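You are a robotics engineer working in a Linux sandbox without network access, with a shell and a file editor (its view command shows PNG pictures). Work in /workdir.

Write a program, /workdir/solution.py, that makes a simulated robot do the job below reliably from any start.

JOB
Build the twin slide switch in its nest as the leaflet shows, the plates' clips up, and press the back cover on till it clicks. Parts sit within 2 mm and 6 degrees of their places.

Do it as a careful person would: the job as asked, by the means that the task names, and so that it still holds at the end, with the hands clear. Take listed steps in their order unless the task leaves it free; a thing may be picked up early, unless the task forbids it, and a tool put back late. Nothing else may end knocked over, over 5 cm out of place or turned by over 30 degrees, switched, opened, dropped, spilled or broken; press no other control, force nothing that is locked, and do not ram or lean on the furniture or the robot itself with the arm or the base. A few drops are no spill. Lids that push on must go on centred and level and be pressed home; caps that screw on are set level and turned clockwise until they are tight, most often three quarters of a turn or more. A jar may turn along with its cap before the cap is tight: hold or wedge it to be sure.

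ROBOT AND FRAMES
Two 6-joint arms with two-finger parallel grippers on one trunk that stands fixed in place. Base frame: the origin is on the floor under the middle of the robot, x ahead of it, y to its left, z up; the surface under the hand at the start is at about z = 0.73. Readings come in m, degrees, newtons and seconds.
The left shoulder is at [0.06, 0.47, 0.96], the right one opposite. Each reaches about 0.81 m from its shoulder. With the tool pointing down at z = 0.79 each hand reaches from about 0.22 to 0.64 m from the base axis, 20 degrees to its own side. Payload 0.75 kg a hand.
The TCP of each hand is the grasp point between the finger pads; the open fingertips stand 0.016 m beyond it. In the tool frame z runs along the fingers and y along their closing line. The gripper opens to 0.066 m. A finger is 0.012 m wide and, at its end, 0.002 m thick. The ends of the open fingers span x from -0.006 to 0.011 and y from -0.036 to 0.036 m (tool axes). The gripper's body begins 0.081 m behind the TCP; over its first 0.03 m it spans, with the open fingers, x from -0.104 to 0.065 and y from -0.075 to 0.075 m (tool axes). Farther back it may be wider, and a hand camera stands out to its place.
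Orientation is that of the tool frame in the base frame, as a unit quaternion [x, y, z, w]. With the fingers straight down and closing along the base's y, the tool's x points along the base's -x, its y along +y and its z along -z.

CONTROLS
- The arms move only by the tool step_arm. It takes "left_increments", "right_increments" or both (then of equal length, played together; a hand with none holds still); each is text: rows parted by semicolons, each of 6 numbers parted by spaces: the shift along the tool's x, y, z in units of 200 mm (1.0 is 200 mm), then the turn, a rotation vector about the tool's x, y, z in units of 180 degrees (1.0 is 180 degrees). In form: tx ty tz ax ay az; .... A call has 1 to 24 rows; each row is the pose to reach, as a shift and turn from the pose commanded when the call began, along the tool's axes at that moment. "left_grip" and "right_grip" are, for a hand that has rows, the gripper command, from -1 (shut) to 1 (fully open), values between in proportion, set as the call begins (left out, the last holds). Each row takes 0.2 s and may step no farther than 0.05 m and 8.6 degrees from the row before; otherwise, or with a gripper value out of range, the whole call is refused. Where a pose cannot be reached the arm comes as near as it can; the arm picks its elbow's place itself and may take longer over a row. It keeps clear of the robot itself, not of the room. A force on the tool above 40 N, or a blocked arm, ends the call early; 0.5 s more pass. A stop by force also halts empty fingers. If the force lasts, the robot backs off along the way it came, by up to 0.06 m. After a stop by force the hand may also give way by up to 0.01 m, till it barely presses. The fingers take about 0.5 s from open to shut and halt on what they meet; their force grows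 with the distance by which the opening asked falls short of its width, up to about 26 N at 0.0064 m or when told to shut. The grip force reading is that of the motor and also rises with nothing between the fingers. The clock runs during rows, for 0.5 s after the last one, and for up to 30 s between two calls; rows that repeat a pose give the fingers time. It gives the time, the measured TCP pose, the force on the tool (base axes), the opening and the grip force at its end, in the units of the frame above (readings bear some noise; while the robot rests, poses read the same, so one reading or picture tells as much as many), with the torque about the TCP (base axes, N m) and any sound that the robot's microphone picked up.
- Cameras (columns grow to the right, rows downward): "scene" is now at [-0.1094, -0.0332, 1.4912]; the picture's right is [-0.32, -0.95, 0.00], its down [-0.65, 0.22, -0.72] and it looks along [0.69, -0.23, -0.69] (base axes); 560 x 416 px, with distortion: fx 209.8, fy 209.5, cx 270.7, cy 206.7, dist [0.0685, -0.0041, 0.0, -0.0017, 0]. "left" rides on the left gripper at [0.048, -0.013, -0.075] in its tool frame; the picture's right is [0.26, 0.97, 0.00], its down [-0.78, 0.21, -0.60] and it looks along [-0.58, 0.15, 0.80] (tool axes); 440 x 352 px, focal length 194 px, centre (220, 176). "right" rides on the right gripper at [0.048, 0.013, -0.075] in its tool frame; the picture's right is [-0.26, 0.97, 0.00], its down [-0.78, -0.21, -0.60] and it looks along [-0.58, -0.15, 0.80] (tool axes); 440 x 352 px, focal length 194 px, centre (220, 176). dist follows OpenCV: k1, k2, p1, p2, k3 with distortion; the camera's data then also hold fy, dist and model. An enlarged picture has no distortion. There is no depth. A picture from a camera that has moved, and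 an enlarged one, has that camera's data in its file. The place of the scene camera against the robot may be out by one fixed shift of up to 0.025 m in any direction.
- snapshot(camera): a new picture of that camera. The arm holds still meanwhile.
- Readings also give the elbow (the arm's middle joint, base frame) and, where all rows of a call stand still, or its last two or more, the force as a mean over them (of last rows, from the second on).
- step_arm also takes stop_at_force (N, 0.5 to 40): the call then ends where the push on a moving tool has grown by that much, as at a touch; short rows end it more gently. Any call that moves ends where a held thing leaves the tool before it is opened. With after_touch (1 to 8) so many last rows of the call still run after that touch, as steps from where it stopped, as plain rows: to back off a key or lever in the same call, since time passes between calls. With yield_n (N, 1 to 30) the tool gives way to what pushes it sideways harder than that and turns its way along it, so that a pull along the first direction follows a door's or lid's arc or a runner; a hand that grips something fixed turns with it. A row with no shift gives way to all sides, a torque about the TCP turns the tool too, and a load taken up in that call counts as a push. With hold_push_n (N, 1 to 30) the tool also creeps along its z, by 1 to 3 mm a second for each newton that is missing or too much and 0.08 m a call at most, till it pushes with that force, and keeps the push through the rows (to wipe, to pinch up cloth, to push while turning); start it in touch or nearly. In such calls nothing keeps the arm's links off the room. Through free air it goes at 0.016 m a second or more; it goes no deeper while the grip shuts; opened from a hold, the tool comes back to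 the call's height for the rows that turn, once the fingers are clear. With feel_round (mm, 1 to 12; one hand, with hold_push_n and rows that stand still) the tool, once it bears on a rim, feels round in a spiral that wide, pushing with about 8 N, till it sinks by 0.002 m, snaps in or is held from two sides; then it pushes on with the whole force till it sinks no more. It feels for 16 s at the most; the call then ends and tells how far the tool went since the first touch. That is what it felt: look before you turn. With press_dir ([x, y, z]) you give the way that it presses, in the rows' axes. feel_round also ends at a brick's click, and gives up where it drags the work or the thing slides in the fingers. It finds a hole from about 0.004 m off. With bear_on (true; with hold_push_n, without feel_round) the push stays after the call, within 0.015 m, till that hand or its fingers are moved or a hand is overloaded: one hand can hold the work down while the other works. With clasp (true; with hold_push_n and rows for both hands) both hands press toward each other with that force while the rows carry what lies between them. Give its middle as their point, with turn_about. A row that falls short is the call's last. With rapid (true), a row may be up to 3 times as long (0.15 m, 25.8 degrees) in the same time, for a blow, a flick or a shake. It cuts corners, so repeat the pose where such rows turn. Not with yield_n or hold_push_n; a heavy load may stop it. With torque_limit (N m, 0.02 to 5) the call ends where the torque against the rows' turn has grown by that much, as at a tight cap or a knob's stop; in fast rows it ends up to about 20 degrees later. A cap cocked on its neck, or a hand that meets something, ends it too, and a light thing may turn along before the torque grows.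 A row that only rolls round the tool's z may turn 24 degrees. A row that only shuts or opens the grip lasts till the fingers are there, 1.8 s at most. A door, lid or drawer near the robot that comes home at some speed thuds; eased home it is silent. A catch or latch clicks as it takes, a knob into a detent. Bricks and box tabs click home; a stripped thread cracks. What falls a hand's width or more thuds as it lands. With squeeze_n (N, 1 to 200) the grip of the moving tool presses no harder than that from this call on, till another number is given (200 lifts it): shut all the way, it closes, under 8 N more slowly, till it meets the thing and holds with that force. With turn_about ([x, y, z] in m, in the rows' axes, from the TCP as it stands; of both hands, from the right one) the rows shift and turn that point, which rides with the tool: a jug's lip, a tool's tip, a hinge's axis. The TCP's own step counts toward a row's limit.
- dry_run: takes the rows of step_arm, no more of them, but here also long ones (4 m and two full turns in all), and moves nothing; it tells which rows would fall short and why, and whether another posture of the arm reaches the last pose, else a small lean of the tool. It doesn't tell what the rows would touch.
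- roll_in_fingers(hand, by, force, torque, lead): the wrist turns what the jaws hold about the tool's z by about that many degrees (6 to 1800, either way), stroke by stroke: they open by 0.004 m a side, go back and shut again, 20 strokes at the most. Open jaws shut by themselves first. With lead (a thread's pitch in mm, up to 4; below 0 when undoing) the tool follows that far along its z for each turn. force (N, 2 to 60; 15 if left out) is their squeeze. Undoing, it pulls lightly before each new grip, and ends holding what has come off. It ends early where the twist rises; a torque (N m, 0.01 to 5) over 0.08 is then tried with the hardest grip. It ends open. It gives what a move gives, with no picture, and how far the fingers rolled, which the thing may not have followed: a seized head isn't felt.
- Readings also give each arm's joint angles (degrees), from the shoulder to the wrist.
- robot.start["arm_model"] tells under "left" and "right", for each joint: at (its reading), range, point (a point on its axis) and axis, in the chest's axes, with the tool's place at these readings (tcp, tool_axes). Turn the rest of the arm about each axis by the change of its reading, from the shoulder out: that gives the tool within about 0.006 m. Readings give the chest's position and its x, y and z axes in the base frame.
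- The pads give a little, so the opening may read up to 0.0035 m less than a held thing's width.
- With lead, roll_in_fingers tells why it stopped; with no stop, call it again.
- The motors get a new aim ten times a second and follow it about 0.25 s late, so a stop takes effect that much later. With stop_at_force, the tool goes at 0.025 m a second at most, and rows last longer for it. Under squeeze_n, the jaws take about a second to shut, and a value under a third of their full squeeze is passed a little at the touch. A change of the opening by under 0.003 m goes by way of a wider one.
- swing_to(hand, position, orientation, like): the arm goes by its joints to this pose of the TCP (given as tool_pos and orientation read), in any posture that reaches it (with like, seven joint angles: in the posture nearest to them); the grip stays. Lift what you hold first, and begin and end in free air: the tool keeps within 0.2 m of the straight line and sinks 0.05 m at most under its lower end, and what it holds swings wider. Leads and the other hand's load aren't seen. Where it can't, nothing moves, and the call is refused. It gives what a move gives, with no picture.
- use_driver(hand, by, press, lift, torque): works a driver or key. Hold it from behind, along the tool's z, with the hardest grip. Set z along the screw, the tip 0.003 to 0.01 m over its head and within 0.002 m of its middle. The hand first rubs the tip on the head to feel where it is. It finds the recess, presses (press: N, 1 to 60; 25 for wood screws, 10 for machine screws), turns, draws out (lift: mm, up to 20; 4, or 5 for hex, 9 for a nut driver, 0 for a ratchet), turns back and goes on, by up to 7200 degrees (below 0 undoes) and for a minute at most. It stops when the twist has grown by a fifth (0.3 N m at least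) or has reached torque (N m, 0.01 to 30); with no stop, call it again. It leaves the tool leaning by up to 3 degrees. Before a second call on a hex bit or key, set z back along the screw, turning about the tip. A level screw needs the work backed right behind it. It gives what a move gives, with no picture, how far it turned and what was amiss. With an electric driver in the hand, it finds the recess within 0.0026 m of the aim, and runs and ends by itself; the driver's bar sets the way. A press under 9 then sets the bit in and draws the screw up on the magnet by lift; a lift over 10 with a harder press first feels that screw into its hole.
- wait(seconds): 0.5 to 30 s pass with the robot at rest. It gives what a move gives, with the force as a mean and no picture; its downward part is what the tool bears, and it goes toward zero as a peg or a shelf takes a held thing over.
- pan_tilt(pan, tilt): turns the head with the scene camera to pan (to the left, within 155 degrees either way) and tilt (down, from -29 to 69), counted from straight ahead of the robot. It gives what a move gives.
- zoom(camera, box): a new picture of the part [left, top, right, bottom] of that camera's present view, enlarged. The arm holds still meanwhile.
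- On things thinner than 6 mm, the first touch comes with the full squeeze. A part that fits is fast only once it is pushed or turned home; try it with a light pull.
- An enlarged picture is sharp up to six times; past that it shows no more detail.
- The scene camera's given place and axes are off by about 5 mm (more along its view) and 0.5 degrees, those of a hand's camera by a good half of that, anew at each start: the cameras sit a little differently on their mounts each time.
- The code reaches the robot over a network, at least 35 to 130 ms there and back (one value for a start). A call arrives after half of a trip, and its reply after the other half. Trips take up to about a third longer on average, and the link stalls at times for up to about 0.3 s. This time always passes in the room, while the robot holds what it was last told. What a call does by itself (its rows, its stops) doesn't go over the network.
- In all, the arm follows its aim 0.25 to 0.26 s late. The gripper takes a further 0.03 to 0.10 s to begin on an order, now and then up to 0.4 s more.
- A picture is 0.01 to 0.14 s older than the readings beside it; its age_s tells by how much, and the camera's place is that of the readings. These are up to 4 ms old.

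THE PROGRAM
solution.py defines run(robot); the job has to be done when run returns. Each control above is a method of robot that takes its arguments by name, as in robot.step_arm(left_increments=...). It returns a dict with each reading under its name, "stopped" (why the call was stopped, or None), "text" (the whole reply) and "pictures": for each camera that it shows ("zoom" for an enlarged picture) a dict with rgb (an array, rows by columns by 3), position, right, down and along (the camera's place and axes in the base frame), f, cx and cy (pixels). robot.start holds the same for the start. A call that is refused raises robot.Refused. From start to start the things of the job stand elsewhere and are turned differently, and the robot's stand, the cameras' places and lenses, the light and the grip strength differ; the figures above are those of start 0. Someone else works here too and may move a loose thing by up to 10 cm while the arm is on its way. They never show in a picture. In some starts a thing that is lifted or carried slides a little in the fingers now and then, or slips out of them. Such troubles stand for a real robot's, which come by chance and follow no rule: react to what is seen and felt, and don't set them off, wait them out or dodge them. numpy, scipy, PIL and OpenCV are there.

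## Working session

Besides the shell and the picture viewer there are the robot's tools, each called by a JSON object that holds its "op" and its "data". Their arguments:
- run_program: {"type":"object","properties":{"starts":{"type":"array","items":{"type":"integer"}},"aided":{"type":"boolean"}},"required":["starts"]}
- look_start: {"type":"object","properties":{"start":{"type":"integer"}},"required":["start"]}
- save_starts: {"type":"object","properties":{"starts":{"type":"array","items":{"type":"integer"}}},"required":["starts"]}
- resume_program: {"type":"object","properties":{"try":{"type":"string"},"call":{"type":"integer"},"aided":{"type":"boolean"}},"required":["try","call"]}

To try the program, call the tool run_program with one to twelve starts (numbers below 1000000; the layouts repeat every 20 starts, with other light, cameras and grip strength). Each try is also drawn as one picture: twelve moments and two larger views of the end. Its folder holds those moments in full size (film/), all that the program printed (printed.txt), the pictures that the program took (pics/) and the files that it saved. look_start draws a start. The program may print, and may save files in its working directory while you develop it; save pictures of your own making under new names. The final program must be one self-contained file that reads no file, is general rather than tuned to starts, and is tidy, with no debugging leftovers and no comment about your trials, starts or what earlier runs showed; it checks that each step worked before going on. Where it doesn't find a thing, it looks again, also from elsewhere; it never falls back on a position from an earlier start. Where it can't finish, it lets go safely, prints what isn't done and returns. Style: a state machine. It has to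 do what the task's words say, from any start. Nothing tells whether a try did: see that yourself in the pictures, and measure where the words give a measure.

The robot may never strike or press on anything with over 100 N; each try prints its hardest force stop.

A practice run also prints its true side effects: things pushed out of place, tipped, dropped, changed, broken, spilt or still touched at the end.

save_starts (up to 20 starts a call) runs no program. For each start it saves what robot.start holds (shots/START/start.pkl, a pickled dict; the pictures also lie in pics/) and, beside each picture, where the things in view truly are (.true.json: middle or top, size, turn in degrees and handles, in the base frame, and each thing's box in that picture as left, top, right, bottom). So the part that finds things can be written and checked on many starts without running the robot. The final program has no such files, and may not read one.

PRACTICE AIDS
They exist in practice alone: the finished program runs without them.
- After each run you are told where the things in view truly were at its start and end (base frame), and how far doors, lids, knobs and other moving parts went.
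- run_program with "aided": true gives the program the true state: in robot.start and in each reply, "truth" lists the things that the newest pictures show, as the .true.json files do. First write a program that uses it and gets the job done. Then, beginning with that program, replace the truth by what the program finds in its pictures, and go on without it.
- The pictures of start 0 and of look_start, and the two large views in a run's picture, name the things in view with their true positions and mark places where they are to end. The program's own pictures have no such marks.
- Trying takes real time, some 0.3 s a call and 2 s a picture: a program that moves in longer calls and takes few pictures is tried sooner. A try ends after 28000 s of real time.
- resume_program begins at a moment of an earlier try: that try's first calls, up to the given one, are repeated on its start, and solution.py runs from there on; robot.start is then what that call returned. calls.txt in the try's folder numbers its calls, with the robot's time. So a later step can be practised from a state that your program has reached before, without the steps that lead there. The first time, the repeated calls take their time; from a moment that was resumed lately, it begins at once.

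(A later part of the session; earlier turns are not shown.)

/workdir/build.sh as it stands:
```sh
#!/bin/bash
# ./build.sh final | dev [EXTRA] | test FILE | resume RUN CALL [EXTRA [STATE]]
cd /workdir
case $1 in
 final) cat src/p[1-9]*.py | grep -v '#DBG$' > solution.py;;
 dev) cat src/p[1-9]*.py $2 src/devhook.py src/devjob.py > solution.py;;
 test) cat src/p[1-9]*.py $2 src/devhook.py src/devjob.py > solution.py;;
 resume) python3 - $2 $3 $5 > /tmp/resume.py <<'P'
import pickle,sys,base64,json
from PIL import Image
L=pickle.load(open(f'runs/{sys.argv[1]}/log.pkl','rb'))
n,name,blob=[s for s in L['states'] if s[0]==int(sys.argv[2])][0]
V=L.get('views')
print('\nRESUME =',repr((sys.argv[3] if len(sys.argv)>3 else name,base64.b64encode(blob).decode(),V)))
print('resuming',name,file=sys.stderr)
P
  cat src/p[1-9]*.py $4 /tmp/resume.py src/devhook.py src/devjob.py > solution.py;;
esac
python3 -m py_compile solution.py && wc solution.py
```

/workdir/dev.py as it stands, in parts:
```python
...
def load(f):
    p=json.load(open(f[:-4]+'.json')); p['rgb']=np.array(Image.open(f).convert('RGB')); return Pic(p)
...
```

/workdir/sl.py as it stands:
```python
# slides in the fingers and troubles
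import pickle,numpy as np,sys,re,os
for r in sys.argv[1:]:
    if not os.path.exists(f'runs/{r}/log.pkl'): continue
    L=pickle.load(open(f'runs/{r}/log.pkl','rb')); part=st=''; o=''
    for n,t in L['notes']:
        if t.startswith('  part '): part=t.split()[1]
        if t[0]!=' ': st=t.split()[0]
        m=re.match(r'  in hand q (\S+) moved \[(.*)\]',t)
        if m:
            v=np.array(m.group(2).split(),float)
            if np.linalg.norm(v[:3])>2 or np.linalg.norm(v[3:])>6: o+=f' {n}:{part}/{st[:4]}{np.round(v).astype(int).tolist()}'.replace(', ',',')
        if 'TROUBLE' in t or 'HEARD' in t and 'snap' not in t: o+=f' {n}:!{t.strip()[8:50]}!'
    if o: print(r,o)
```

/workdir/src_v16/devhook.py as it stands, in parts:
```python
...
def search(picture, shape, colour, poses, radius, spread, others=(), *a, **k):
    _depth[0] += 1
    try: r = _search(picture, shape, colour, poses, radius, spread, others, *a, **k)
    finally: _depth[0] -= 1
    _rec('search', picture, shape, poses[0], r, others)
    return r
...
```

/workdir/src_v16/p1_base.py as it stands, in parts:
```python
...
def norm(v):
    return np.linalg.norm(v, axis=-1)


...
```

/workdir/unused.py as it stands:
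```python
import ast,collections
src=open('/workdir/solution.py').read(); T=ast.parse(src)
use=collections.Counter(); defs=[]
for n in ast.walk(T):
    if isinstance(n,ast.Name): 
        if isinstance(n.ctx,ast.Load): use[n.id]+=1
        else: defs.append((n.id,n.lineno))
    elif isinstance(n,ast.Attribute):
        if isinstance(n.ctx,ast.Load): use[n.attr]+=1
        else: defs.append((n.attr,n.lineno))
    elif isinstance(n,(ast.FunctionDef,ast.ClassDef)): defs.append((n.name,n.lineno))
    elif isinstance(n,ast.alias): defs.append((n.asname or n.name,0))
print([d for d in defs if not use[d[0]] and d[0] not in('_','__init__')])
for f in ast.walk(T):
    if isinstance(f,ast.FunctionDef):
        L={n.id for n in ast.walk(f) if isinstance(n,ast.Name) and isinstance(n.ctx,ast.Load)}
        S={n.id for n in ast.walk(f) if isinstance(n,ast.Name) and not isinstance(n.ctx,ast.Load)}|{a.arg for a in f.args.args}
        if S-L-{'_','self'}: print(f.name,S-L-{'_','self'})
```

{"op": "run_program", "data": {"starts": [127019,127100,127201,127302,127404,127505,127606,127707,127811,127912,128016,128118], "aided": true}}

```text
start 127019: the program ran to its end; ended at 1015 s after 562 calls; force stops 0; side effects: none; picture: runs/048_start127019/film.png
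truly, at the start (base frame, m): slide switch frame middle [0.413, 0.018, 0.74], turned -120.0 degrees; green slider middle [0.376, 0.172, 0.742], turned 109.0 degrees; red slider middle [0.501, 0.059, 0.742], turned -158.0 degrees; staked switch plate middle [0.487, -0.211, 0.738], turned -92.0 degrees; terminal block middle [0.401, -0.219, 0.739], turned 86.0 degrees; staked switch plate middle [0.52, -0.22, 0.746], turned -91.0 degrees; terminal block middle [0.582, -0.129, 0.739], turned -63.0 degrees; back cover middle [0.512, -0.376, 0.742], turned 87.0 degrees; nest insert middle [0.465, -0.495, 0.737], turned -94.0 degrees; guide pillar middle [0.65, -0.44, 0.78], turned -90.0 degrees; guide pillar middle [0.65, -0.48, 0.78], turned -90.0 degrees
truly, at the end (base frame, m): slide switch frame middle [0.49, -0.08, 0.756], turned 90.0 degrees; green slider middle [0.472, -0.081, 0.748], turned 90.0 degrees; red slider middle [0.508, -0.08, 0.748], turned -90.0 degrees; staked switch plate middle [0.472, -0.08, 0.76], turned -90.0 degrees; terminal block middle [0.507, -0.081, 0.772], turned 90.0 degrees; terminal block middle [0.472, -0.08, 0.772], turned -90.0 degrees; back cover middle [0.49, -0.08, 0.763], turned 90.0 degrees; nest insert middle [0.465, -0.495, 0.737], turned -94.0 degrees; die spring middle [0.46, -0.795, 0.752], turned -90.0 degrees
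the switch plate does not sit right yet
the switch plate does not sit right yet
the other switch plate has been shaken off its middle
the switch plate does not sit right yet
the other switch plate has been shaken off its middle
The switch is built and its cover has clicked home.

start 127100: the program ran to its end; ended at 770 s after 426 calls; force stops 0; side effects: none; picture: runs/048_start127100/film.png
truly, at the start (base frame, m): slide switch frame middle [0.368, 0.173, 0.74], turned 2.0 degrees; green slider middle [0.574, 0.242, 0.738], turned -120.0 degrees; red slider middle [0.54, 0.102, 0.742], turned 35.0 degrees; staked switch plate middle [0.484, -0.096, 0.742], turned -77.0 degrees; terminal block middle [0.473, 0.142, 0.739], turned -177.0 degrees; staked switch plate middle [0.519, -0.105, 0.746], turned -90.0 degrees; terminal block middle [0.592, -0.293, 0.739], turned 67.0 degrees; back cover middle [0.3, -0.075, 0.742], turned -18.0 degrees; nest insert middle [0.465, -0.395, 0.737], turned -94.0 degrees; leaflet middle [0.73, -0.033, 0.863], turned -95.0 degrees; guide pillar middle [0.65, -0.34, 0.78], turned -90.0 degrees
truly, at the end (base frame, m): slide switch frame middle [0.49, 0.02, 0.756], turned -90.0 degrees; green slider middle [0.471, 0.021, 0.748], turned -90.0 degrees; red slider middle [0.508, 0.02, 0.748], turned -90.0 degrees; staked switch plate middle [0.472, 0.021, 0.76], turned -90.0 degrees; terminal block middle [0.508, 0.02, 0.772], turned 90.0 degrees; terminal block middle [0.472, 0.021, 0.772], turned 90.0 degrees; back cover middle [0.49, 0.02, 0.763], turned 90.0 degrees; die spring middle [0.46, -0.695, 0.752], turned -90.0 degrees; nest insert middle [0.465, -0.395, 0.737], turned -94.0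 degrees; die spring middle [0.46, -0.76, 0.752], turned -90.0 degrees
The switch is built and its cover has clicked home.

start 127201: the program ran to its end; ended at 781 s after 446 calls; force stops 0; side effects: none; picture: runs/048_start127201/film.png
truly, at the start (base frame, m): slide switch frame middle [0.346, 0.13, 0.74], turned 150.0 degrees; green slider middle [0.552, 0.124, 0.742], turned 116.0 degrees; red slider middle [0.563, 0.062, 0.742], turned 144.0 degrees; staked switch plate middle [0.471, -0.005, 0.746], turned -90.0 degrees; terminal block middle [0.407, -0.139, 0.739], turned 132.0 degrees; staked switch plate middle [0.509, -0.01, 0.743], turned -91.0 degrees; terminal block middle [0.401, 0.051, 0.739], turned -10.0 degrees; back cover middle [0.527, -0.148, 0.742], turned -122.0 degrees; nest insert middle [0.465, -0.295, 0.737], turned -94.0 degrees; leaflet middle [0.711, 0.147, 0.863], turned -96.0 degrees; guide pillar middle [0.65, -0.24, 0.78], turned -90.0 degrees; guide pillar middle [0.65, -0.28, 0.78], turned -90.0 degrees; staking punch middle [0.65, -0.32, 0.758], turned -90.0 degrees
truly, at the end (base frame, m): slide switch frame middle [0.49, 0.12, 0.756], turned 90.0 degrees; staked switch plate middle [0.508, 0.12, 0.76], turned -90.0 degrees; terminal block middle [0.472, 0.12, 0.772], turned -90.0 degrees; staked switch plate middle [0.472, 0.119, 0.76], turned -90.0 degrees; terminal block middle [0.508, 0.12, 0.772], turned -90.0 degrees; back cover middle [0.49, 0.12, 0.763], turned -90.0 degrees; die spring middle [0.46, -0.595, 0.752], turned -90.0 degrees; die spring middle [0.46, -0.66, 0.752], turned -90.0 degrees
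The switch is built and its cover has clicked home.

start 127302: the program ran to its end; ended at 686 s after 396 calls; force stops 0; side effects: none; picture: runs/048_start127302/film.png
truly, at the start (base frame, m): slide switch frame middle [0.31, -0.069, 0.74], turned 56.0 degrees; green slider middle [0.596, 0.107, 0.742], turned -168.0 degrees; red slider middle [0.436, 0.153, 0.742], turned -10.0 degrees; staked switch plate middle [0.483, -0.117, 0.742], turned -101.0 degrees; terminal block middle [0.414, 0.083, 0.739], turned 94.0 degrees; staked switch plate middle [0.518, -0.118, 0.746], turned -92.0 degrees; terminal block middle [0.594, -0.1, 0.739], turned -172.0 degrees; back cover middle [0.546, -0.371, 0.742], turned 16.0 degrees; nest insert middle [0.465, -0.395, 0.737], turned -94.0 degrees; leaflet middle [0.746, 0.042, 0.863], turned -93.0 degrees
truly, at the end (base frame, m): slide switch frame middle [0.49, 0.019, 0.756], turned 90.0 degrees; green slider middle [0.472, 0.019, 0.748], turned 90.0 degrees; red slider middle [0.508, 0.02, 0.748], turned -90.0 degrees; staked switch plate middle [0.472, 0.019, 0.76], turned -90.0 degrees; terminal block middle [0.508, 0.019, 0.772], turned 90.0 degrees; staked switch plate middle [0.508, 0.02, 0.76], turned -90.0 degrees; terminal block middle [0.473, 0.019, 0.772], turned -90.0 degrees; back cover middle [0.49, 0.019, 0.763], turned 90.0 degrees; die spring middle [0.46, -0.695, 0.752], turned -90.0 degrees; nest insert middle [0.465, -0.395, 0.737], turned -94.0 degrees; die spring middle [0.46, -0.76, 0.752], turned -90.0 degrees
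The switch is built and its cover has clicked home.

start 127404: the program ran to its end; ended at 648 s after 384 calls; force stops 0; side effects: none; picture: runs/048_start127404/film.png
truly, at the start (base frame, m): slide switch frame middle [0.384, -0.095, 0.74], turned 30.0 degrees; green slider middle [0.415, 0.011, 0.742], turned -104.0 degrees; red slider middle [0.554, -0.111, 0.742], turned 22.0 degrees; staked switch plate middle [0.471, -0.205, 0.746], turned -90.0 degrees; terminal block middle [0.618, -0.194, 0.739], turned -88.0 degrees; staked switch plate middle [0.519, -0.205, 0.746], turned -90.0 degrees; terminal block middle [0.379, -0.21, 0.739], turned -109.0 degrees; back cover middle [0.484, -0.356, 0.742], turned -154.0 degrees; nest insert middle [0.465, -0.495, 0.737], turned -94.0 degrees; guide pillar middle [0.65, -0.44, 0.78], turned -90.0 degrees; guide pillar middle [0.65, -0.48, 0.78], turned -90.0 degrees; staking punch middle [0.65, -0.52, 0.758], turned -90.0 degrees; staking punch middle [0.65, -0.56, 0.758], turned -90.0 degrees
truly, at the end (base frame, m): slide switch frame middle [0.49, -0.08, 0.756], turned -90.0 degrees; green slider middle [0.471, -0.08, 0.748], turned -90.0 degrees; staked switch plate middle [0.472, -0.08, 0.76], turned -90.0 degrees; terminal block middle [0.472, -0.079, 0.772], turned -90.0 degrees; staked switch plate middle [0.508, -0.081, 0.76], turned -90.0 degrees; terminal block middle [0.508, -0.079, 0.772], turned 90.0 degrees; back cover middle [0.49, -0.08, 0.763], turned 90.0 degrees; nest insert middle [0.465, -0.495, 0.737], turned -94.0 degrees; die spring middle [0.46, -0.795, 0.752], turned -90.0 degrees
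the switch plate does not sit right yet
The switch is built and its cover has clicked home.

start 127505: the program ran to its end; ended at 863 s after 500 calls; force stops 0; side effects: none; picture: runs/048_start127505/film.png
truly, at the start (base frame, m): slide switch frame middle [0.257, 0.137, 0.74], turned -173.0 degrees; green slider middle [0.459, 0.322, 0.742], turned 149.0 degrees; red slider middle [0.557, -0.015, 0.742], turned -12.0 degrees; staked switch plate middle [0.472, -0.111, 0.746], turned -86.0 degrees; terminal block middle [0.351, 0.013, 0.739], turned -102.0 degrees; staked switch plate middle [0.519, -0.105, 0.746], turned -90.0 degrees; terminal block middle [0.326, -0.114, 0.739], turned -81.0 degrees; back cover middle [0.542, -0.221, 0.742], turned 134.0 degrees; nest insert middle [0.465, -0.395, 0.737], turned -94.0 degrees; guide pillar middle [0.65, -0.34, 0.78], turned -90.0 degrees; guide pillar middle [0.65, -0.38, 0.78], turned -90.0 degrees; staking punch middle [0.65, -0.42, 0.758], turned -90.0 degrees; staking punch middle [0.65, -0.46, 0.758], turned -90.0 degrees
truly, at the end (base frame, m): slide switch frame middle [0.49, 0.02, 0.756], turned 90.0 degrees; green slider middle [0.472, 0.02, 0.748], turned -90.0 degrees; terminal block middle [0.509, 0.019, 0.772], turned -90.0 degrees; terminal block middle [0.472, 0.019, 0.772], turned -90.0 degrees; back cover middle [0.49, 0.02, 0.763], turned 90.0 degrees; die spring middle [0.46, -0.695, 0.752], turned -90.0 degrees; nest insert middle [0.465, -0.395, 0.737], turned -94.0 degrees; die spring middle [0.46, -0.76, 0.752], turned -90.0 degrees
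the switch plate does not sit right yet
The switch is built and its cover has clicked home.

start 127606: the program ran to its end; ended at 897 s after 510 calls; force stops 0; side effects: none; picture: runs/048_start127606/film.png
truly, at the start (base frame, m): slide switch frame middle [0.379, -0.151, 0.74], turned 7.0 degrees; green slider middle [0.486, 0.077, 0.745], turned -30.0 degrees; red slider middle [0.554, 0.188, 0.742], turned 102.0 degrees; staked switch plate middle [0.481, -0.049, 0.743], turned -83.0 degrees; terminal block middle [0.365, -0.244, 0.739], turned -30.0 degrees; staked switch plate middle [0.518, -0.046, 0.746], turned -92.0 degrees; terminal block middle [0.363, 0.069, 0.739], turned 139.0 degrees; back cover middle [0.502, -0.206, 0.742], turned -103.0 degrees; nest insert middle [0.465, -0.345, 0.737], turned -94.0 degrees; guide pillar middle [0.65, -0.29, 0.78], turned -90.0 degrees; guide pillar middle [0.65, -0.33, 0.78], turned -90.0 degrees; staking punch middle [0.65, -0.37, 0.758], turned -90.0 degrees; staking punch middle [0.65, -0.41, 0.758], turned -90.0 degrees
truly, at the end (base frame, m): slide switch frame middle [0.49, 0.07, 0.756], turned 90.0 degrees; green slider middle [0.472, 0.069, 0.748], turned -90.0 degrees; red slider middle [0.508, 0.071, 0.748], turned 90.0 degrees; terminal block middle [0.472, 0.069, 0.772], turned -90.0 degrees; terminal block middle [0.508, 0.07, 0.772], turned -90.0 degrees; back cover middle [0.49, 0.07, 0.763], turned -90.0 degrees; die spring middle [0.46, -0.645, 0.752], turned -90.0 degrees; die spring middle [0.46, -0.71, 0.752], turned -90.0 degrees; nest insert middle [0.465, -0.345, 0.737], turned -94.0 degrees
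The switch is built and its cover has clicked home.

start 127707: the program ran to its end; ended at 796 s after 444 calls; force stops 0; side effects: none; picture: runs/048_start127707/film.png
truly, at the start (base frame, m): slide switch frame middle [0.484, 0.238, 0.74], turned -74.0 degrees; green slider middle [0.55, 0.421, 0.742], turned -25.0 degrees; red slider middle [0.395, 0.088, 0.742], turned 46.0 degrees; staked switch plate middle [0.481, 0.002, 0.743], turned -88.0 degrees; terminal block middle [0.584, -0.123, 0.739], turned 17.0 degrees; staked switch plate middle [0.519, -0.005, 0.746], turned -90.0 degrees; terminal block middle [0.481, -0.233, 0.739], turned 180.0 degrees; back cover middle [0.294, 0.056, 0.742], turned -139.0 degrees; nest insert middle [0.465, -0.295, 0.737], turned -94.0 degrees; guide pillar middle [0.65, -0.24, 0.78], turned -90.0 degrees; leaflet middle [0.772, 0.045, 0.863], turned -100.0 degrees; guide pillar middle [0.65, -0.28, 0.78], turned -90.0 degrees; staking punch middle [0.65, -0.32, 0.758], turned -90.0 degrees
truly, at the end (base frame, m): slide switch frame middle [0.49, 0.119, 0.756], turned -90.0 degrees; red slider middle [0.509, 0.12, 0.748], turned -90.0 degrees; staked switch plate middle [0.472, 0.12, 0.76], turned -90.0 degrees; terminal block middle [0.473, 0.12, 0.772], turned -90.0 degrees; terminal block middle [0.508, 0.12, 0.772], turned -90.0 degrees; back cover middle [0.49, 0.119, 0.763], turned -90.0 degrees; die spring middle [0.46, -0.595, 0.752], turned -90.0 degrees; die spring middle [0.46, -0.66, 0.752], turned -90.0 degrees; punch plate middle [0.56, -0.635, 0.743], turned -87.0 degrees; nest insert middle [0.465, -0.295, 0.737], turned -94.0 degrees
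The switch is built and its cover has clicked home.

start 127811: the program ran to its end; ended at 739 s after 429 calls; force stops 0; side effects: none; picture: runs/048_start127811/film.png
truly, at the start (base frame, m): slide switch frame middle [0.605, 0.277, 0.74], turned 93.0 degrees; green slider middle [0.466, 0.36, 0.742], turned 162.0 degrees; red slider middle [0.423, 0.305, 0.742], turned -78.0 degrees; staked switch plate middle [0.483, 0.083, 0.743], turned -99.0 degrees; terminal block middle [0.542, -0.146, 0.739], turned -124.0 degrees; staked switch plate middle [0.519, 0.095, 0.746], turned -90.0 degrees; terminal block middle [0.576, 0.13, 0.739], turned -85.0 degrees; back cover middle [0.386, 0.135, 0.742], turned 35.0 degrees; nest insert middle [0.465, -0.195, 0.737], turned -94.0 degrees; guide pillar middle [0.65, -0.14, 0.78], turned -90.0 degrees; guide pillar middle [0.65, -0.18, 0.78], turned -90.0 degrees; staking punch middle [0.65, -0.22, 0.758], turned -90.0 degrees; staking punch middle [0.65, -0.26, 0.758], turned -90.0 degrees; leaflet middle [0.772, 0.304, 0.863], turned -87.0 degrees
truly, at the end (base frame, m): slide switch frame middle [0.491, 0.22, 0.756], turned 90.0 degrees; green slider middle [0.472, 0.22, 0.748], turned 91.0 degrees; red slider middle [0.509, 0.22, 0.748], turned -90.0 degrees; staked switch plate middle [0.472, 0.22, 0.76], turned -90.0 degrees; terminal block middle [0.472, 0.22, 0.772], turned -90.0 degrees; terminal block middle [0.509, 0.219, 0.772], turned -90.0 degrees; back cover middle [0.491, 0.22, 0.763], turned -90.0 degrees; die spring middle [0.46, -0.56, 0.752], turned -90.0 degrees; die spring middle [0.46, -0.495, 0.752], turned -90.0 degrees; punch plate middle [0.56, -0.535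, 0.743], turned -87.0 degrees
the switch plate does not sit right yet
The switch is built and its cover has clicked home.

start 127912: the program ran to its end; ended at 743 s after 433 calls; force stops 0; side effects: none; picture: runs/048_start127912/film.png
truly, at the start (base frame, m): slide switch frame middle [0.378, 0.022, 0.74], turned 101.0 degrees; green slider middle [0.477, 0.228, 0.742], turned -149.0 degrees; red slider middle [0.464, -0.145, 0.742], turned 58.0 degrees; staked switch plate middle [0.471, -0.205, 0.746], turned -90.0 degrees; terminal block middle [0.474, -0.349, 0.739], turned 18.0 degrees; staked switch plate middle [0.503, -0.201, 0.738], turned -89.0 degrees; terminal block middle [0.405, -0.293, 0.739], turned 35.0 degrees; back cover middle [0.294, -0.35, 0.742], turned -66.0 degrees; nest insert middle [0.465, -0.495, 0.737], turned -94.0 degrees; guide pillar middle [0.65, -0.44, 0.78], turned -90.0 degrees; guide pillar middle [0.65, -0.48, 0.78], turned -90.0 degrees; staking punch middle [0.65, -0.52, 0.758], turned -90.0 degrees; staking punch middle [0.65, -0.56, 0.758], turned -90.0 degrees
truly, at the end (base frame, m): slide switch frame middle [0.491, -0.08, 0.756], turned 90.0 degrees; terminal block middle [0.473, -0.08, 0.772], turned -90.0 degrees; terminal block middle [0.508, -0.08, 0.772], turned -90.0 degrees; back cover middle [0.491, -0.08, 0.763], turned 90.0 degrees; nest insert middle [0.465, -0.495, 0.737], turned -94.0 degrees; die spring middle [0.46, -0.795, 0.752], turned -90.0 degrees
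the switch plate does not sit right yet
The switch is built and its cover has clicked home.

start 128016: the program ran to its end; ended at 752 s after 443 calls; force stops 0; side effects: none; picture: runs/048_start128016/film.png
truly, at the start (base frame, m): slide switch frame middle [0.448, 0.277, 0.74], turned 127.0 degrees; green slider middle [0.567, -0.134, 0.742], turned -137.0 degrees; red slider middle [0.361, -0.155, 0.742], turned 5.0 degrees; staked switch plate middle [0.471, -0.205, 0.746], turned -90.0 degrees; terminal block middle [0.574, 0.026, 0.739], turned 110.0 degrees; staked switch plate middle [0.506, -0.195, 0.738], turned -93.0 degrees; terminal block middle [0.573, -0.319, 0.739], turned 86.0 degrees; back cover middle [0.302, -0.41, 0.742], turned -122.0 degrees; nest insert middle [0.465, -0.495, 0.737], turned -94.0 degrees; leaflet middle [0.732, -0.139, 0.863], turned -95.0 degrees; guide pillar middle [0.65, -0.44, 0.78], turned -90.0 degrees
truly, at the end (base frame, m): slide switch frame middle [0.49, -0.08, 0.756], turned 90.0 degrees; red slider middle [0.508, -0.08, 0.748], turned -90.0 degrees; staked switch plate middle [0.508, -0.08, 0.76], turned -90.0 degrees; terminal block middle [0.472, -0.08, 0.772], turned 90.0 degrees; staked switch plate middle [0.472, -0.079, 0.76], turned -90.0 degrees; terminal block middle [0.508, -0.08, 0.772], turned 90.0 degrees; back cover middle [0.49, -0.08, 0.763], turned 90.0 degrees; nest insert middle [0.465, -0.495, 0.737], turned -94.0 degrees; die spring middle [0.46, -0.795, 0.752], turned -90.0 degrees
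The switch is built and its cover has clicked home.

start 128118: the program ran to its end; ended at 792 s after 474 calls; force stops 0; side effects: none; picture: runs/048_start128118/film.png
truly, at the start (base frame, m): slide switch frame middle [0.333, 0.112, 0.74], turned -149.0 degrees; green slider middle [0.511, 0.151, 0.738], turned -176.0 degrees; red slider middle [0.417, 0.084, 0.742], turned -136.0 degrees; staked switch plate middle [0.472, -0.055, 0.746], turned -85.0 degrees; terminal block middle [0.411, -0.001, 0.739], turned -121.0 degrees; staked switch plate middle [0.519, -0.055, 0.746], turned -90.0 degrees; terminal block middle [0.416, -0.131, 0.739], turned -93.0 degrees; back cover middle [0.562, -0.219, 0.742], turned -170.0 degrees; nest insert middle [0.465, -0.345, 0.737], turned -94.0 degrees; guide pillar middle [0.65, -0.29, 0.78], turned -90.0 degrees; guide pillar middle [0.65, -0.33, 0.78], turned -90.0 degrees; staking punch middle [0.65, -0.37, 0.758], turned -90.0 degrees; leaflet middle [0.693, 0.18, 0.863], turned -93.0 degrees
truly, at the end (base frame, m): slide switch frame middle [0.49, 0.069, 0.756], turned 90.0 degrees; green slider middle [0.472, 0.069, 0.748], turned -90.0 degrees; red slider middle [0.509, 0.07, 0.748], turned -90.0 degrees; staked switch plate middle [0.509, 0.07, 0.76], turned -90.0 degrees; terminal block middle [0.508, 0.069, 0.772], turned -90.0 degrees; terminal block middle [0.473, 0.069, 0.772], turned -90.0 degrees; back cover middle [0.49, 0.069, 0.763], turned -90.0 degrees; die spring middle [0.46, -0.645, 0.752], turned -90.0 degrees; die spring middle [0.46, -0.71, 0.752], turned -90.0 degrees; nest insert middle [0.465, -0.345, 0.737], turned -94.0 degrees; punch plate middle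 [0.56, -0.685, 0.743], turned -87.0 degrees
the other switch plate has been shaken off its middle
The switch is built and its cover has clicked home.
```

```bash
cd /workdir && cp -r src src_v17; R=$(ls runs | grep ^048_); python3 fin.py $R; python3 sl.py $R; cat > a_.py <<'E'
import pickle,glob,re,numpy as np
for f in sorted(glob.glob('runs/04[678]*/log.pkl')):
    L=pickle.load(open(f,'rb')); N=L['notes']
    def mn(p,rx): 
        v=[float(re.search(rx,t).group(1)) for n,t in N if t.startswith(p)]
        return '%.2f'%min(v) if v else '-'
    high=sum('HIGH' in t for n,t in N); rounds=sum('FELT round' in t for n,t in N); al=sum(t.startswith('ALIGN') for n,t in N); sv=sum(t.startswith('SURVEY') for n,t in N); la=sum(t.startswith('LOOK_AGAIN') for n,t in N)
    chi=max(float(re.search(r'chi (\d+)',t).group(1)) for n,t in N if 'chi' in t)
    F=max(np.linalg.norm(c[2][s+'_contact_force']) for c in L['calls'] for s in('left','right') if s+'_contact_force' in c[2])
    print(f[5:-8],'loc',mn('  located',r'q (\S+)'),'low',mn('  low look',r'q (\S+)'),'hand',mn('  in hand',r'q (\S+)'),'fix',mn('  fixture',r'far (\S+)'),'seat',mn('  SEATED',r' q (\S+)'),'HIGH',high,'rounds',rounds,'align',al,'survey',sv,'again',la,'chi',chi,'F %.0f'%F, 'heard',[t.split()[1:] for n,t in N if 'HEARD' in t])
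E
python3 a_.py
```

```text
048_start127019   F0,0 Sf0,0 Sn0,-1 Pf0,1 Pn0,0 Tf-1,-1 Tn0,0 C0,0
048_start127100   F0,0 Sf0,0 Sn-1,1 Pf0,1 Pn0,1 Tf0,0 Tn0,1 C0,0
048_start127201   F0,0 Sf1,0 Sn0,0 Pf0,0 Pn0,-1 Tf0,0 Tn0,0 C0,0
048_start127302   F0,-1 Sf0,0 Sn0,-1 Pf0,0 Pn0,-1 Tf0,-1 Tn1,-1 C0,-1
048_start127404   F0,0 Sf0,-1 Sn-1,0 Pf0,-1 Pn0,0 Tf0,1 Tn0,1 C0,0
048_start127505   F0,0 Sf1,0 Sn0,0 Pf0,0 Pn0,0 Tf1,-1 Tn0,-1 C0,0
048_start127606   F0,0 Sn0,-1 Sf0,1 Pf0,1 Pn0,-1 Tf0,0 Tn0,-1 C0,0
048_start127707   F0,-1 Sf1,0 Sn1,0 Pf0,-1 Pn0,0 Tf0,0 Tn1,0 C0,-1
048_start127811   F1,0 Sf1,0 Sn0,0 Pf1,-1 Pn0,0 Tf1,-1 Tn0,0 C1,0
048_start127912   F1,0 Sf1,-1 Sn0,1 Pf0,-1 Pn1,1 Tf0,0 Tn1,0 C1,0
048_start128016   F0,0 Sf0,0 Sn0,1 Pf0,0 Pn0,1 Tf0,0 Tn0,0 C0,0
048_start128118   F0,-1 Sf1,0 Sn0,-1 Pf1,0 Pn1,-1 Tf0,-1 Tn1,-1 C0,-1
048_start127404  51:frame/ALIG[-1,0,3,0,0,0]
048_start127707  193:switch/LIFT[2,0,-2,0,1,0]
048_start127912  153:green/ALIG[0,0,0,0,-6,0]
048_start128016  83:frame/ALIG[0,0,7,0,0,0] 315:terminal/SET_[-1,0,2,0,0,0]
048_start128118  127:green/SET_[3,0,6,0,0,0] 153:green/ALIG[0,0,3,0,0,0]
046_start122609 loc 0.80 low 0.67 hand 0.64 fix 0.30 seat 0.62 HIGH 0 rounds 1 align 8 survey 1 again 0 chi 17.0 F 35 heard [['snap']]
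046_start124000 loc 0.60 low 0.60 hand 0.59 fix 0.57 seat 0.63 HIGH 0 rounds 0 align 8 survey 1 again 0 chi 4.0 F 34 heard [['snap']]
046_start124101 loc 0.75 low 0.67 hand 0.60 fix 0.55 seat 0.69 HIGH 0 rounds 0 align 8 survey 1 again 0 chi 13.0 F 28 heard [['snap']]
046_start124202 loc 0.04 low 0.67 hand 0.53 fix 0.53 seat 0.58 HIGH 0 rounds 3 align 8 survey 2 again 2 chi 12.0 F 31 heard [['snap']]
046_start124304 loc 0.60 low 0.71 hand 0.37 fix 0.46 seat 0.60 HIGH 1 rounds 3 align 8 survey 1 again 0 chi 6.0 F 27 heard [['snap']]
046_start124405 loc 0.64 low 0.64 hand 0.42 fix 0.60 seat 0.59 HIGH 0 rounds 0 align 8 survey 1 again 0 chi 6.0 F 32 heard [['snap']]
046_start124506 loc 0.68 low 0.69 hand 0.53 fix 0.62 seat 0.73 HIGH 0 rounds 0 align 8 survey 1 again 0 chi 7.0 F 29 heard [['snap']]
046_start124607 loc 0.33 low 0.64 hand 0.24 fix 0.55 seat 0.59 HIGH 1 rounds 0 align 8 survey 1 again 1 chi 6.0 F 31 heard [['snap']]
046_start124711 loc 0.78 low 0.70 hand 0.57 fix 0.56 seat 0.55 HIGH 0 rounds 0 align 8 survey 1 again 0 chi 7.0 F 28 heard [['snap']]
046_start124812 loc 0.53 low 0.65 hand 0.30 fix 0.60 seat 0.64 HIGH 0 rounds 0 align 8 survey 1 again 0 chi 4.0 F 29 heard [['snap']]
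046_start124916 loc 0.61 low 0.73 hand 0.47 fix 0.61 seat 0.63 HIGH 0 rounds 0 align 8 survey 1 again 0 chi 4.0 F 32 heard [['snap']]
046_start125018 loc 0.78 low 0.72 hand 0.57 fix 0.54 seat 0.61 HIGH 0 rounds 0 align 8 survey 1 again 0 chi 4.0 F 27 heard [['snap']]
047_start126003 loc 0.76 low 0.68 hand 0.61 fix 0.54 seat 0.68 HIGH 0 rounds 0 align 8 survey 1 again 0 chi 6.0 F 31 heard [['snap']]
047_start126108 loc 0.10 low 0.70 hand 0.47 fix 0.59 seat 0.60 HIGH 0 rounds 0 align 8 survey 2 again 1 chi 9.0 F 28 heard [['snap']]
047_start126209 loc 0.66 low 0.73 hand 0.34 fix 0.42 seat 0.60 HIGH 0 rounds 3 align 8 survey 1 again 0 chi 8.0 F 34 heard [['snap']]
047_start126310 loc 0.64 low 0.76 hand 0.50 fix 0.60 seat 0.56 HIGH 0 rounds 0 align 8 survey 1 again 0 chi 4.0 F 32 heard [['snap']]
047_start126413 loc 0.57 low 0.73 hand 0.53 fix 0.57 seat 0.62 HIGH 2 rounds 0 align 8 survey 1 again 0 chi 7.0 F 31 heard [['snap']]
047_start126514 loc 0.63 low 0.71 hand 0.58 fix 0.45 seat 0.57 HIGH 0 rounds 1 align 8 survey 1 again 0 chi 5.0 F 31 heard [['snap']]
047_start126615 loc 0.77 low 0.72 hand 0.34 fix 0.49 seat 0.61 HIGH 0 rounds 6 align 9 survey 1 again 0 chi 9.0 F 33 heard [['snap']]
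047_start126717 loc 0.61 low 0.58 hand 0.52 fix 0.54 seat 0.60 HIGH 2 rounds 0 align 9 survey 1 again 0 chi 8.0 F 33 heard [['snap']]
048_start127019 loc 0.57 low 0.67 hand 0.26 fix 0.58 seat 0.62 HIGH 1 rounds 0 align 8 survey 1 again 0 chi 5.0 F 27 heard [['snap']]
048_start127100 loc 0.81 low 0.70 hand 0.63 fix 0.49 seat 0.67 HIGH 0 rounds 0 align 8 survey 1 again 0 chi 7.0 F 33 heard [['snap']]
048_start127201 loc 0.69 low 0.67 hand 0.29 fix 0.57 seat 0.59 HIGH 0 rounds 0 align 8 survey 1 again 0 chi 15.0 F 27 heard [['snap']]
048_start127302 loc 0.78 low 0.72 hand 0.70 fix 0.56 seat 0.60 HIGH 0 rounds 0 align 8 survey 1 again 0 chi 5.0 F 30 heard [['snap']]
048_start127404 loc 0.73 low 0.62 hand 0.37 fix 0.50 seat 0.57 HIGH 0 rounds 0 align 8 survey 1 again 0 chi 7.0 F 29 heard [['snap']]
048_start127505 loc 0.58 low 0.70 hand 0.49 fix 0.62 seat 0.62 HIGH 0 rounds 0 align 8 survey 1 again 0 chi 9.0 F 33 heard [['snap']]
048_start127606 loc 0.00 low 0.67 hand 0.58 fix 0.60 seat 0.59 HIGH 0 rounds 0 align 8 survey 1 again 1 chi 16.0 F 29 heard [['snap']]
048_start127707 loc 0.78 low 0.71 hand 0.61 fix 0.61 seat 0.70 HIGH 0 rounds 0 align 8 survey 1 again 0 chi 4.0 F 30 heard [['snap']]
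048_start127811 loc 0.75 low 0.71 hand 0.66 fix 0.55 seat 0.61 HIGH 0 rounds 5 align 8 survey 1 again 0 chi 5.0 F 27 heard [['snap']]
048_start127912 loc 0.60 low 0.73 hand 0.49 fix 0.57 seat 0.55 HIGH 0 rounds 2 align 8 survey 1 again 0 chi 4.0 F 29 heard [['snap']]
048_start128016 loc 0.69 low 0.67 hand 0.29 fix 0.60 seat 0.68 HIGH 0 rounds 0 align 8 survey 1 again 0 chi 3.0 F 29 heard [['snap']]
048_start128118 loc 0.60 low 0.67 hand 0.19 fix 0.53 seat 0.55 HIGH 0 rounds 3 align 8 survey 1 again 0 chi 4.0 F 28 heard [['snap']]
```

```bash
cd /workdir && ./build.sh final && awk 'length>120' solution.py; python3 unused.py; grep -n -i "dbg\|trace(\|enter(\|truth\|open(\|pickle\|start [0-9]\|run 0\|trial" solution.py; python3 -m pyflakes solution.py 2>&1 | head; sed -n '/def inspect/,/def finish/p' solution.py; cp solution.py solution_049.py.bak
```

```text
 1861 12581 99652 solution.py
[]
python3.13: No module named pyflakes
    def inspect(self):
        """Checks by a picture that the part sits in its place. If not, it counts as loose again."""
        step, part, kind = self.steps[0], self.part, self.part.kind
        picture = self.sight_nest()
        poses = [self.seat(step.height) @ shift(along * MM * X) for along in (0, -2.2, 2.2)]
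        found = measure(picture, kind.shape, kind.colour, poses, self.SEATED, self.around(part), step.notice)
        part.pose = self.turned_right(picture, found).pose
        if kind is A_PLATE and found.quality >= 0.4:
            self.note_slider(picture)
        right = found.quality >= 0.4 and not self.on_lip and self.sits(part.pose, step.play + 0.2 * self.faults)
        # A cover can only have come down that far around the frame; its click will be the proof.
        if not right and kind is not THE_COVER:
            print(f'the {kind.name} does not sit right yet')
            self.faults += 1
            self.bench.loose.append(part)
            return self.choose
        if kind is THE_FRAME:
            part.pose = facing_away(part.pose)
        self.bench.seated.append(part)
        part.step = self.steps.pop(0)
        self.effort = self.tries = self.faults = 0
        if kind is A_PLATE and kind not in self.wanted:
            return self.recheck
        return self.choose if self.steps else self.reach

    def recheck(self):
        """Work in one channel can shake the other one's plate off its middle. That plate then has to be redone."""
        picture, plate = self.sight_nest(), self.bench.seated[-2]
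        found = fit(picture, PLATE, 'pale', plate.pose, self.SEATED, self.around(plate), 2.0)
        if found.quality > 0.6:
            plate.pose = found.pose
        if abs(self.along(plate.pose)) > (0.85 + 0.3 * self.setbacks) * MM:
            print('the other switch plate has been shaken off its middle')
            self.setbacks += 1
            self.steps.insert(0, plate.step)
            self.bench.loose.append(self.bench.seated.pop(-2))
        return self.choose

    # states: closing the switch

    def reach(self):
        """Takes the better placed hand over the middle of the cover."""
        space, cover = Space(self.bench), self.bench.seated[-1]
        poses = shift(apply(cover.pose, 25.5 * MM * Z)) @ pointing(Fingers.TIP)
        costs = np.array([space.cost(arm, above(poses, 10 * MM), 0) + 3 * (1 + poses[:, 2, 2])
                          + np.maximum(arm.joints(poses)[0][:, 1] / DEG - 56, 0)
                          + ([angle(pose, arm.pose) for pose in poses] if arm is self.arm else 3) for arm in self.arms])
        side, k = np.unravel_index(costs.argmin(), costs.shape)
        self.touch = inverse(cover.pose) @ poses[k]
        self.use(self.arms[side]).glide(space.path(self.arm, above(poses[k], 40 * MM)))
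        return self.check_cover

    def check_cover(self):
        """Measures how far the switch lies from the middle of its pocket. It must be there and have clicked."""
        picture, cover, nest = self.sight_nest(), self.bench.seated[-1], self.bench.nest
        middle = above(nest.pose, (STEPS[-1].height - 0.5) * MM)
        found = fit(picture, COVER, 'pale', middle, (1, 1, 1, 0.05, 0.05, 0.8), self.around(cover), 1.5)
        aside = np.clip(apply(inverse(nest.pose), found.pose[:3, 3]), -POCKET_PLAY, POCKET_PLAY)
        # What is brought to the middle is the point halfway between the parts that lie farthest off to either side.
        offsets = [self.along(thing.pose) for thing in self.bench.seated if thing.kind in (THE_FRAME, A_PLATE)]
        self.aside = nest.pose[:3, :3] @ (aside + (min(offsets) + max(offsets)) / 2 * X) * (found.quality > 0.4)
        if self.clicked and self.tries > (0 if norm(self.aside) < 0.6 * MM else 2):
            return self.finish
        return self.press if self.tries < 4 else self.give_up

    def press(self):
        """Sets the shut fingers on the cover, slides the switch to the middle of its pocket,
        and pushes ever harder till the cover has clicked."""
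        arm, touch = self.arm, self.bench.seated[-1].pose @ self.touch
        self.tries += 1
        arm.line(above(touch, 25 * MM), **arm.grip(0))
        arm.lower_to(above(touch, 2.5 * MM))
        arm.press(arm.joints(touch)[0], 3)
        if norm(self.aside) > 0.3 * MM:
            goal, way = apply(arm.pose, Fingers.TIP) - self.aside, self.aside / norm(self.aside)
            arm.nudge(arm.pose, way, lambda: (apply(arm.pose, Fingers.TIP) - goal) @ way, 4 * MM, 2.5)
        q = arm.q
        for force in range(4, 25, 4):
            was_home = self.clicked
            arm.press(q, force)
            if was_home and force > 8:
                break
        arm.relax()
        arm.rise(15 * MM)
        arm.rise(25 * MM, **arm.grip(Arm.OPEN))
        return self.check_cover

    def finish(self):
```

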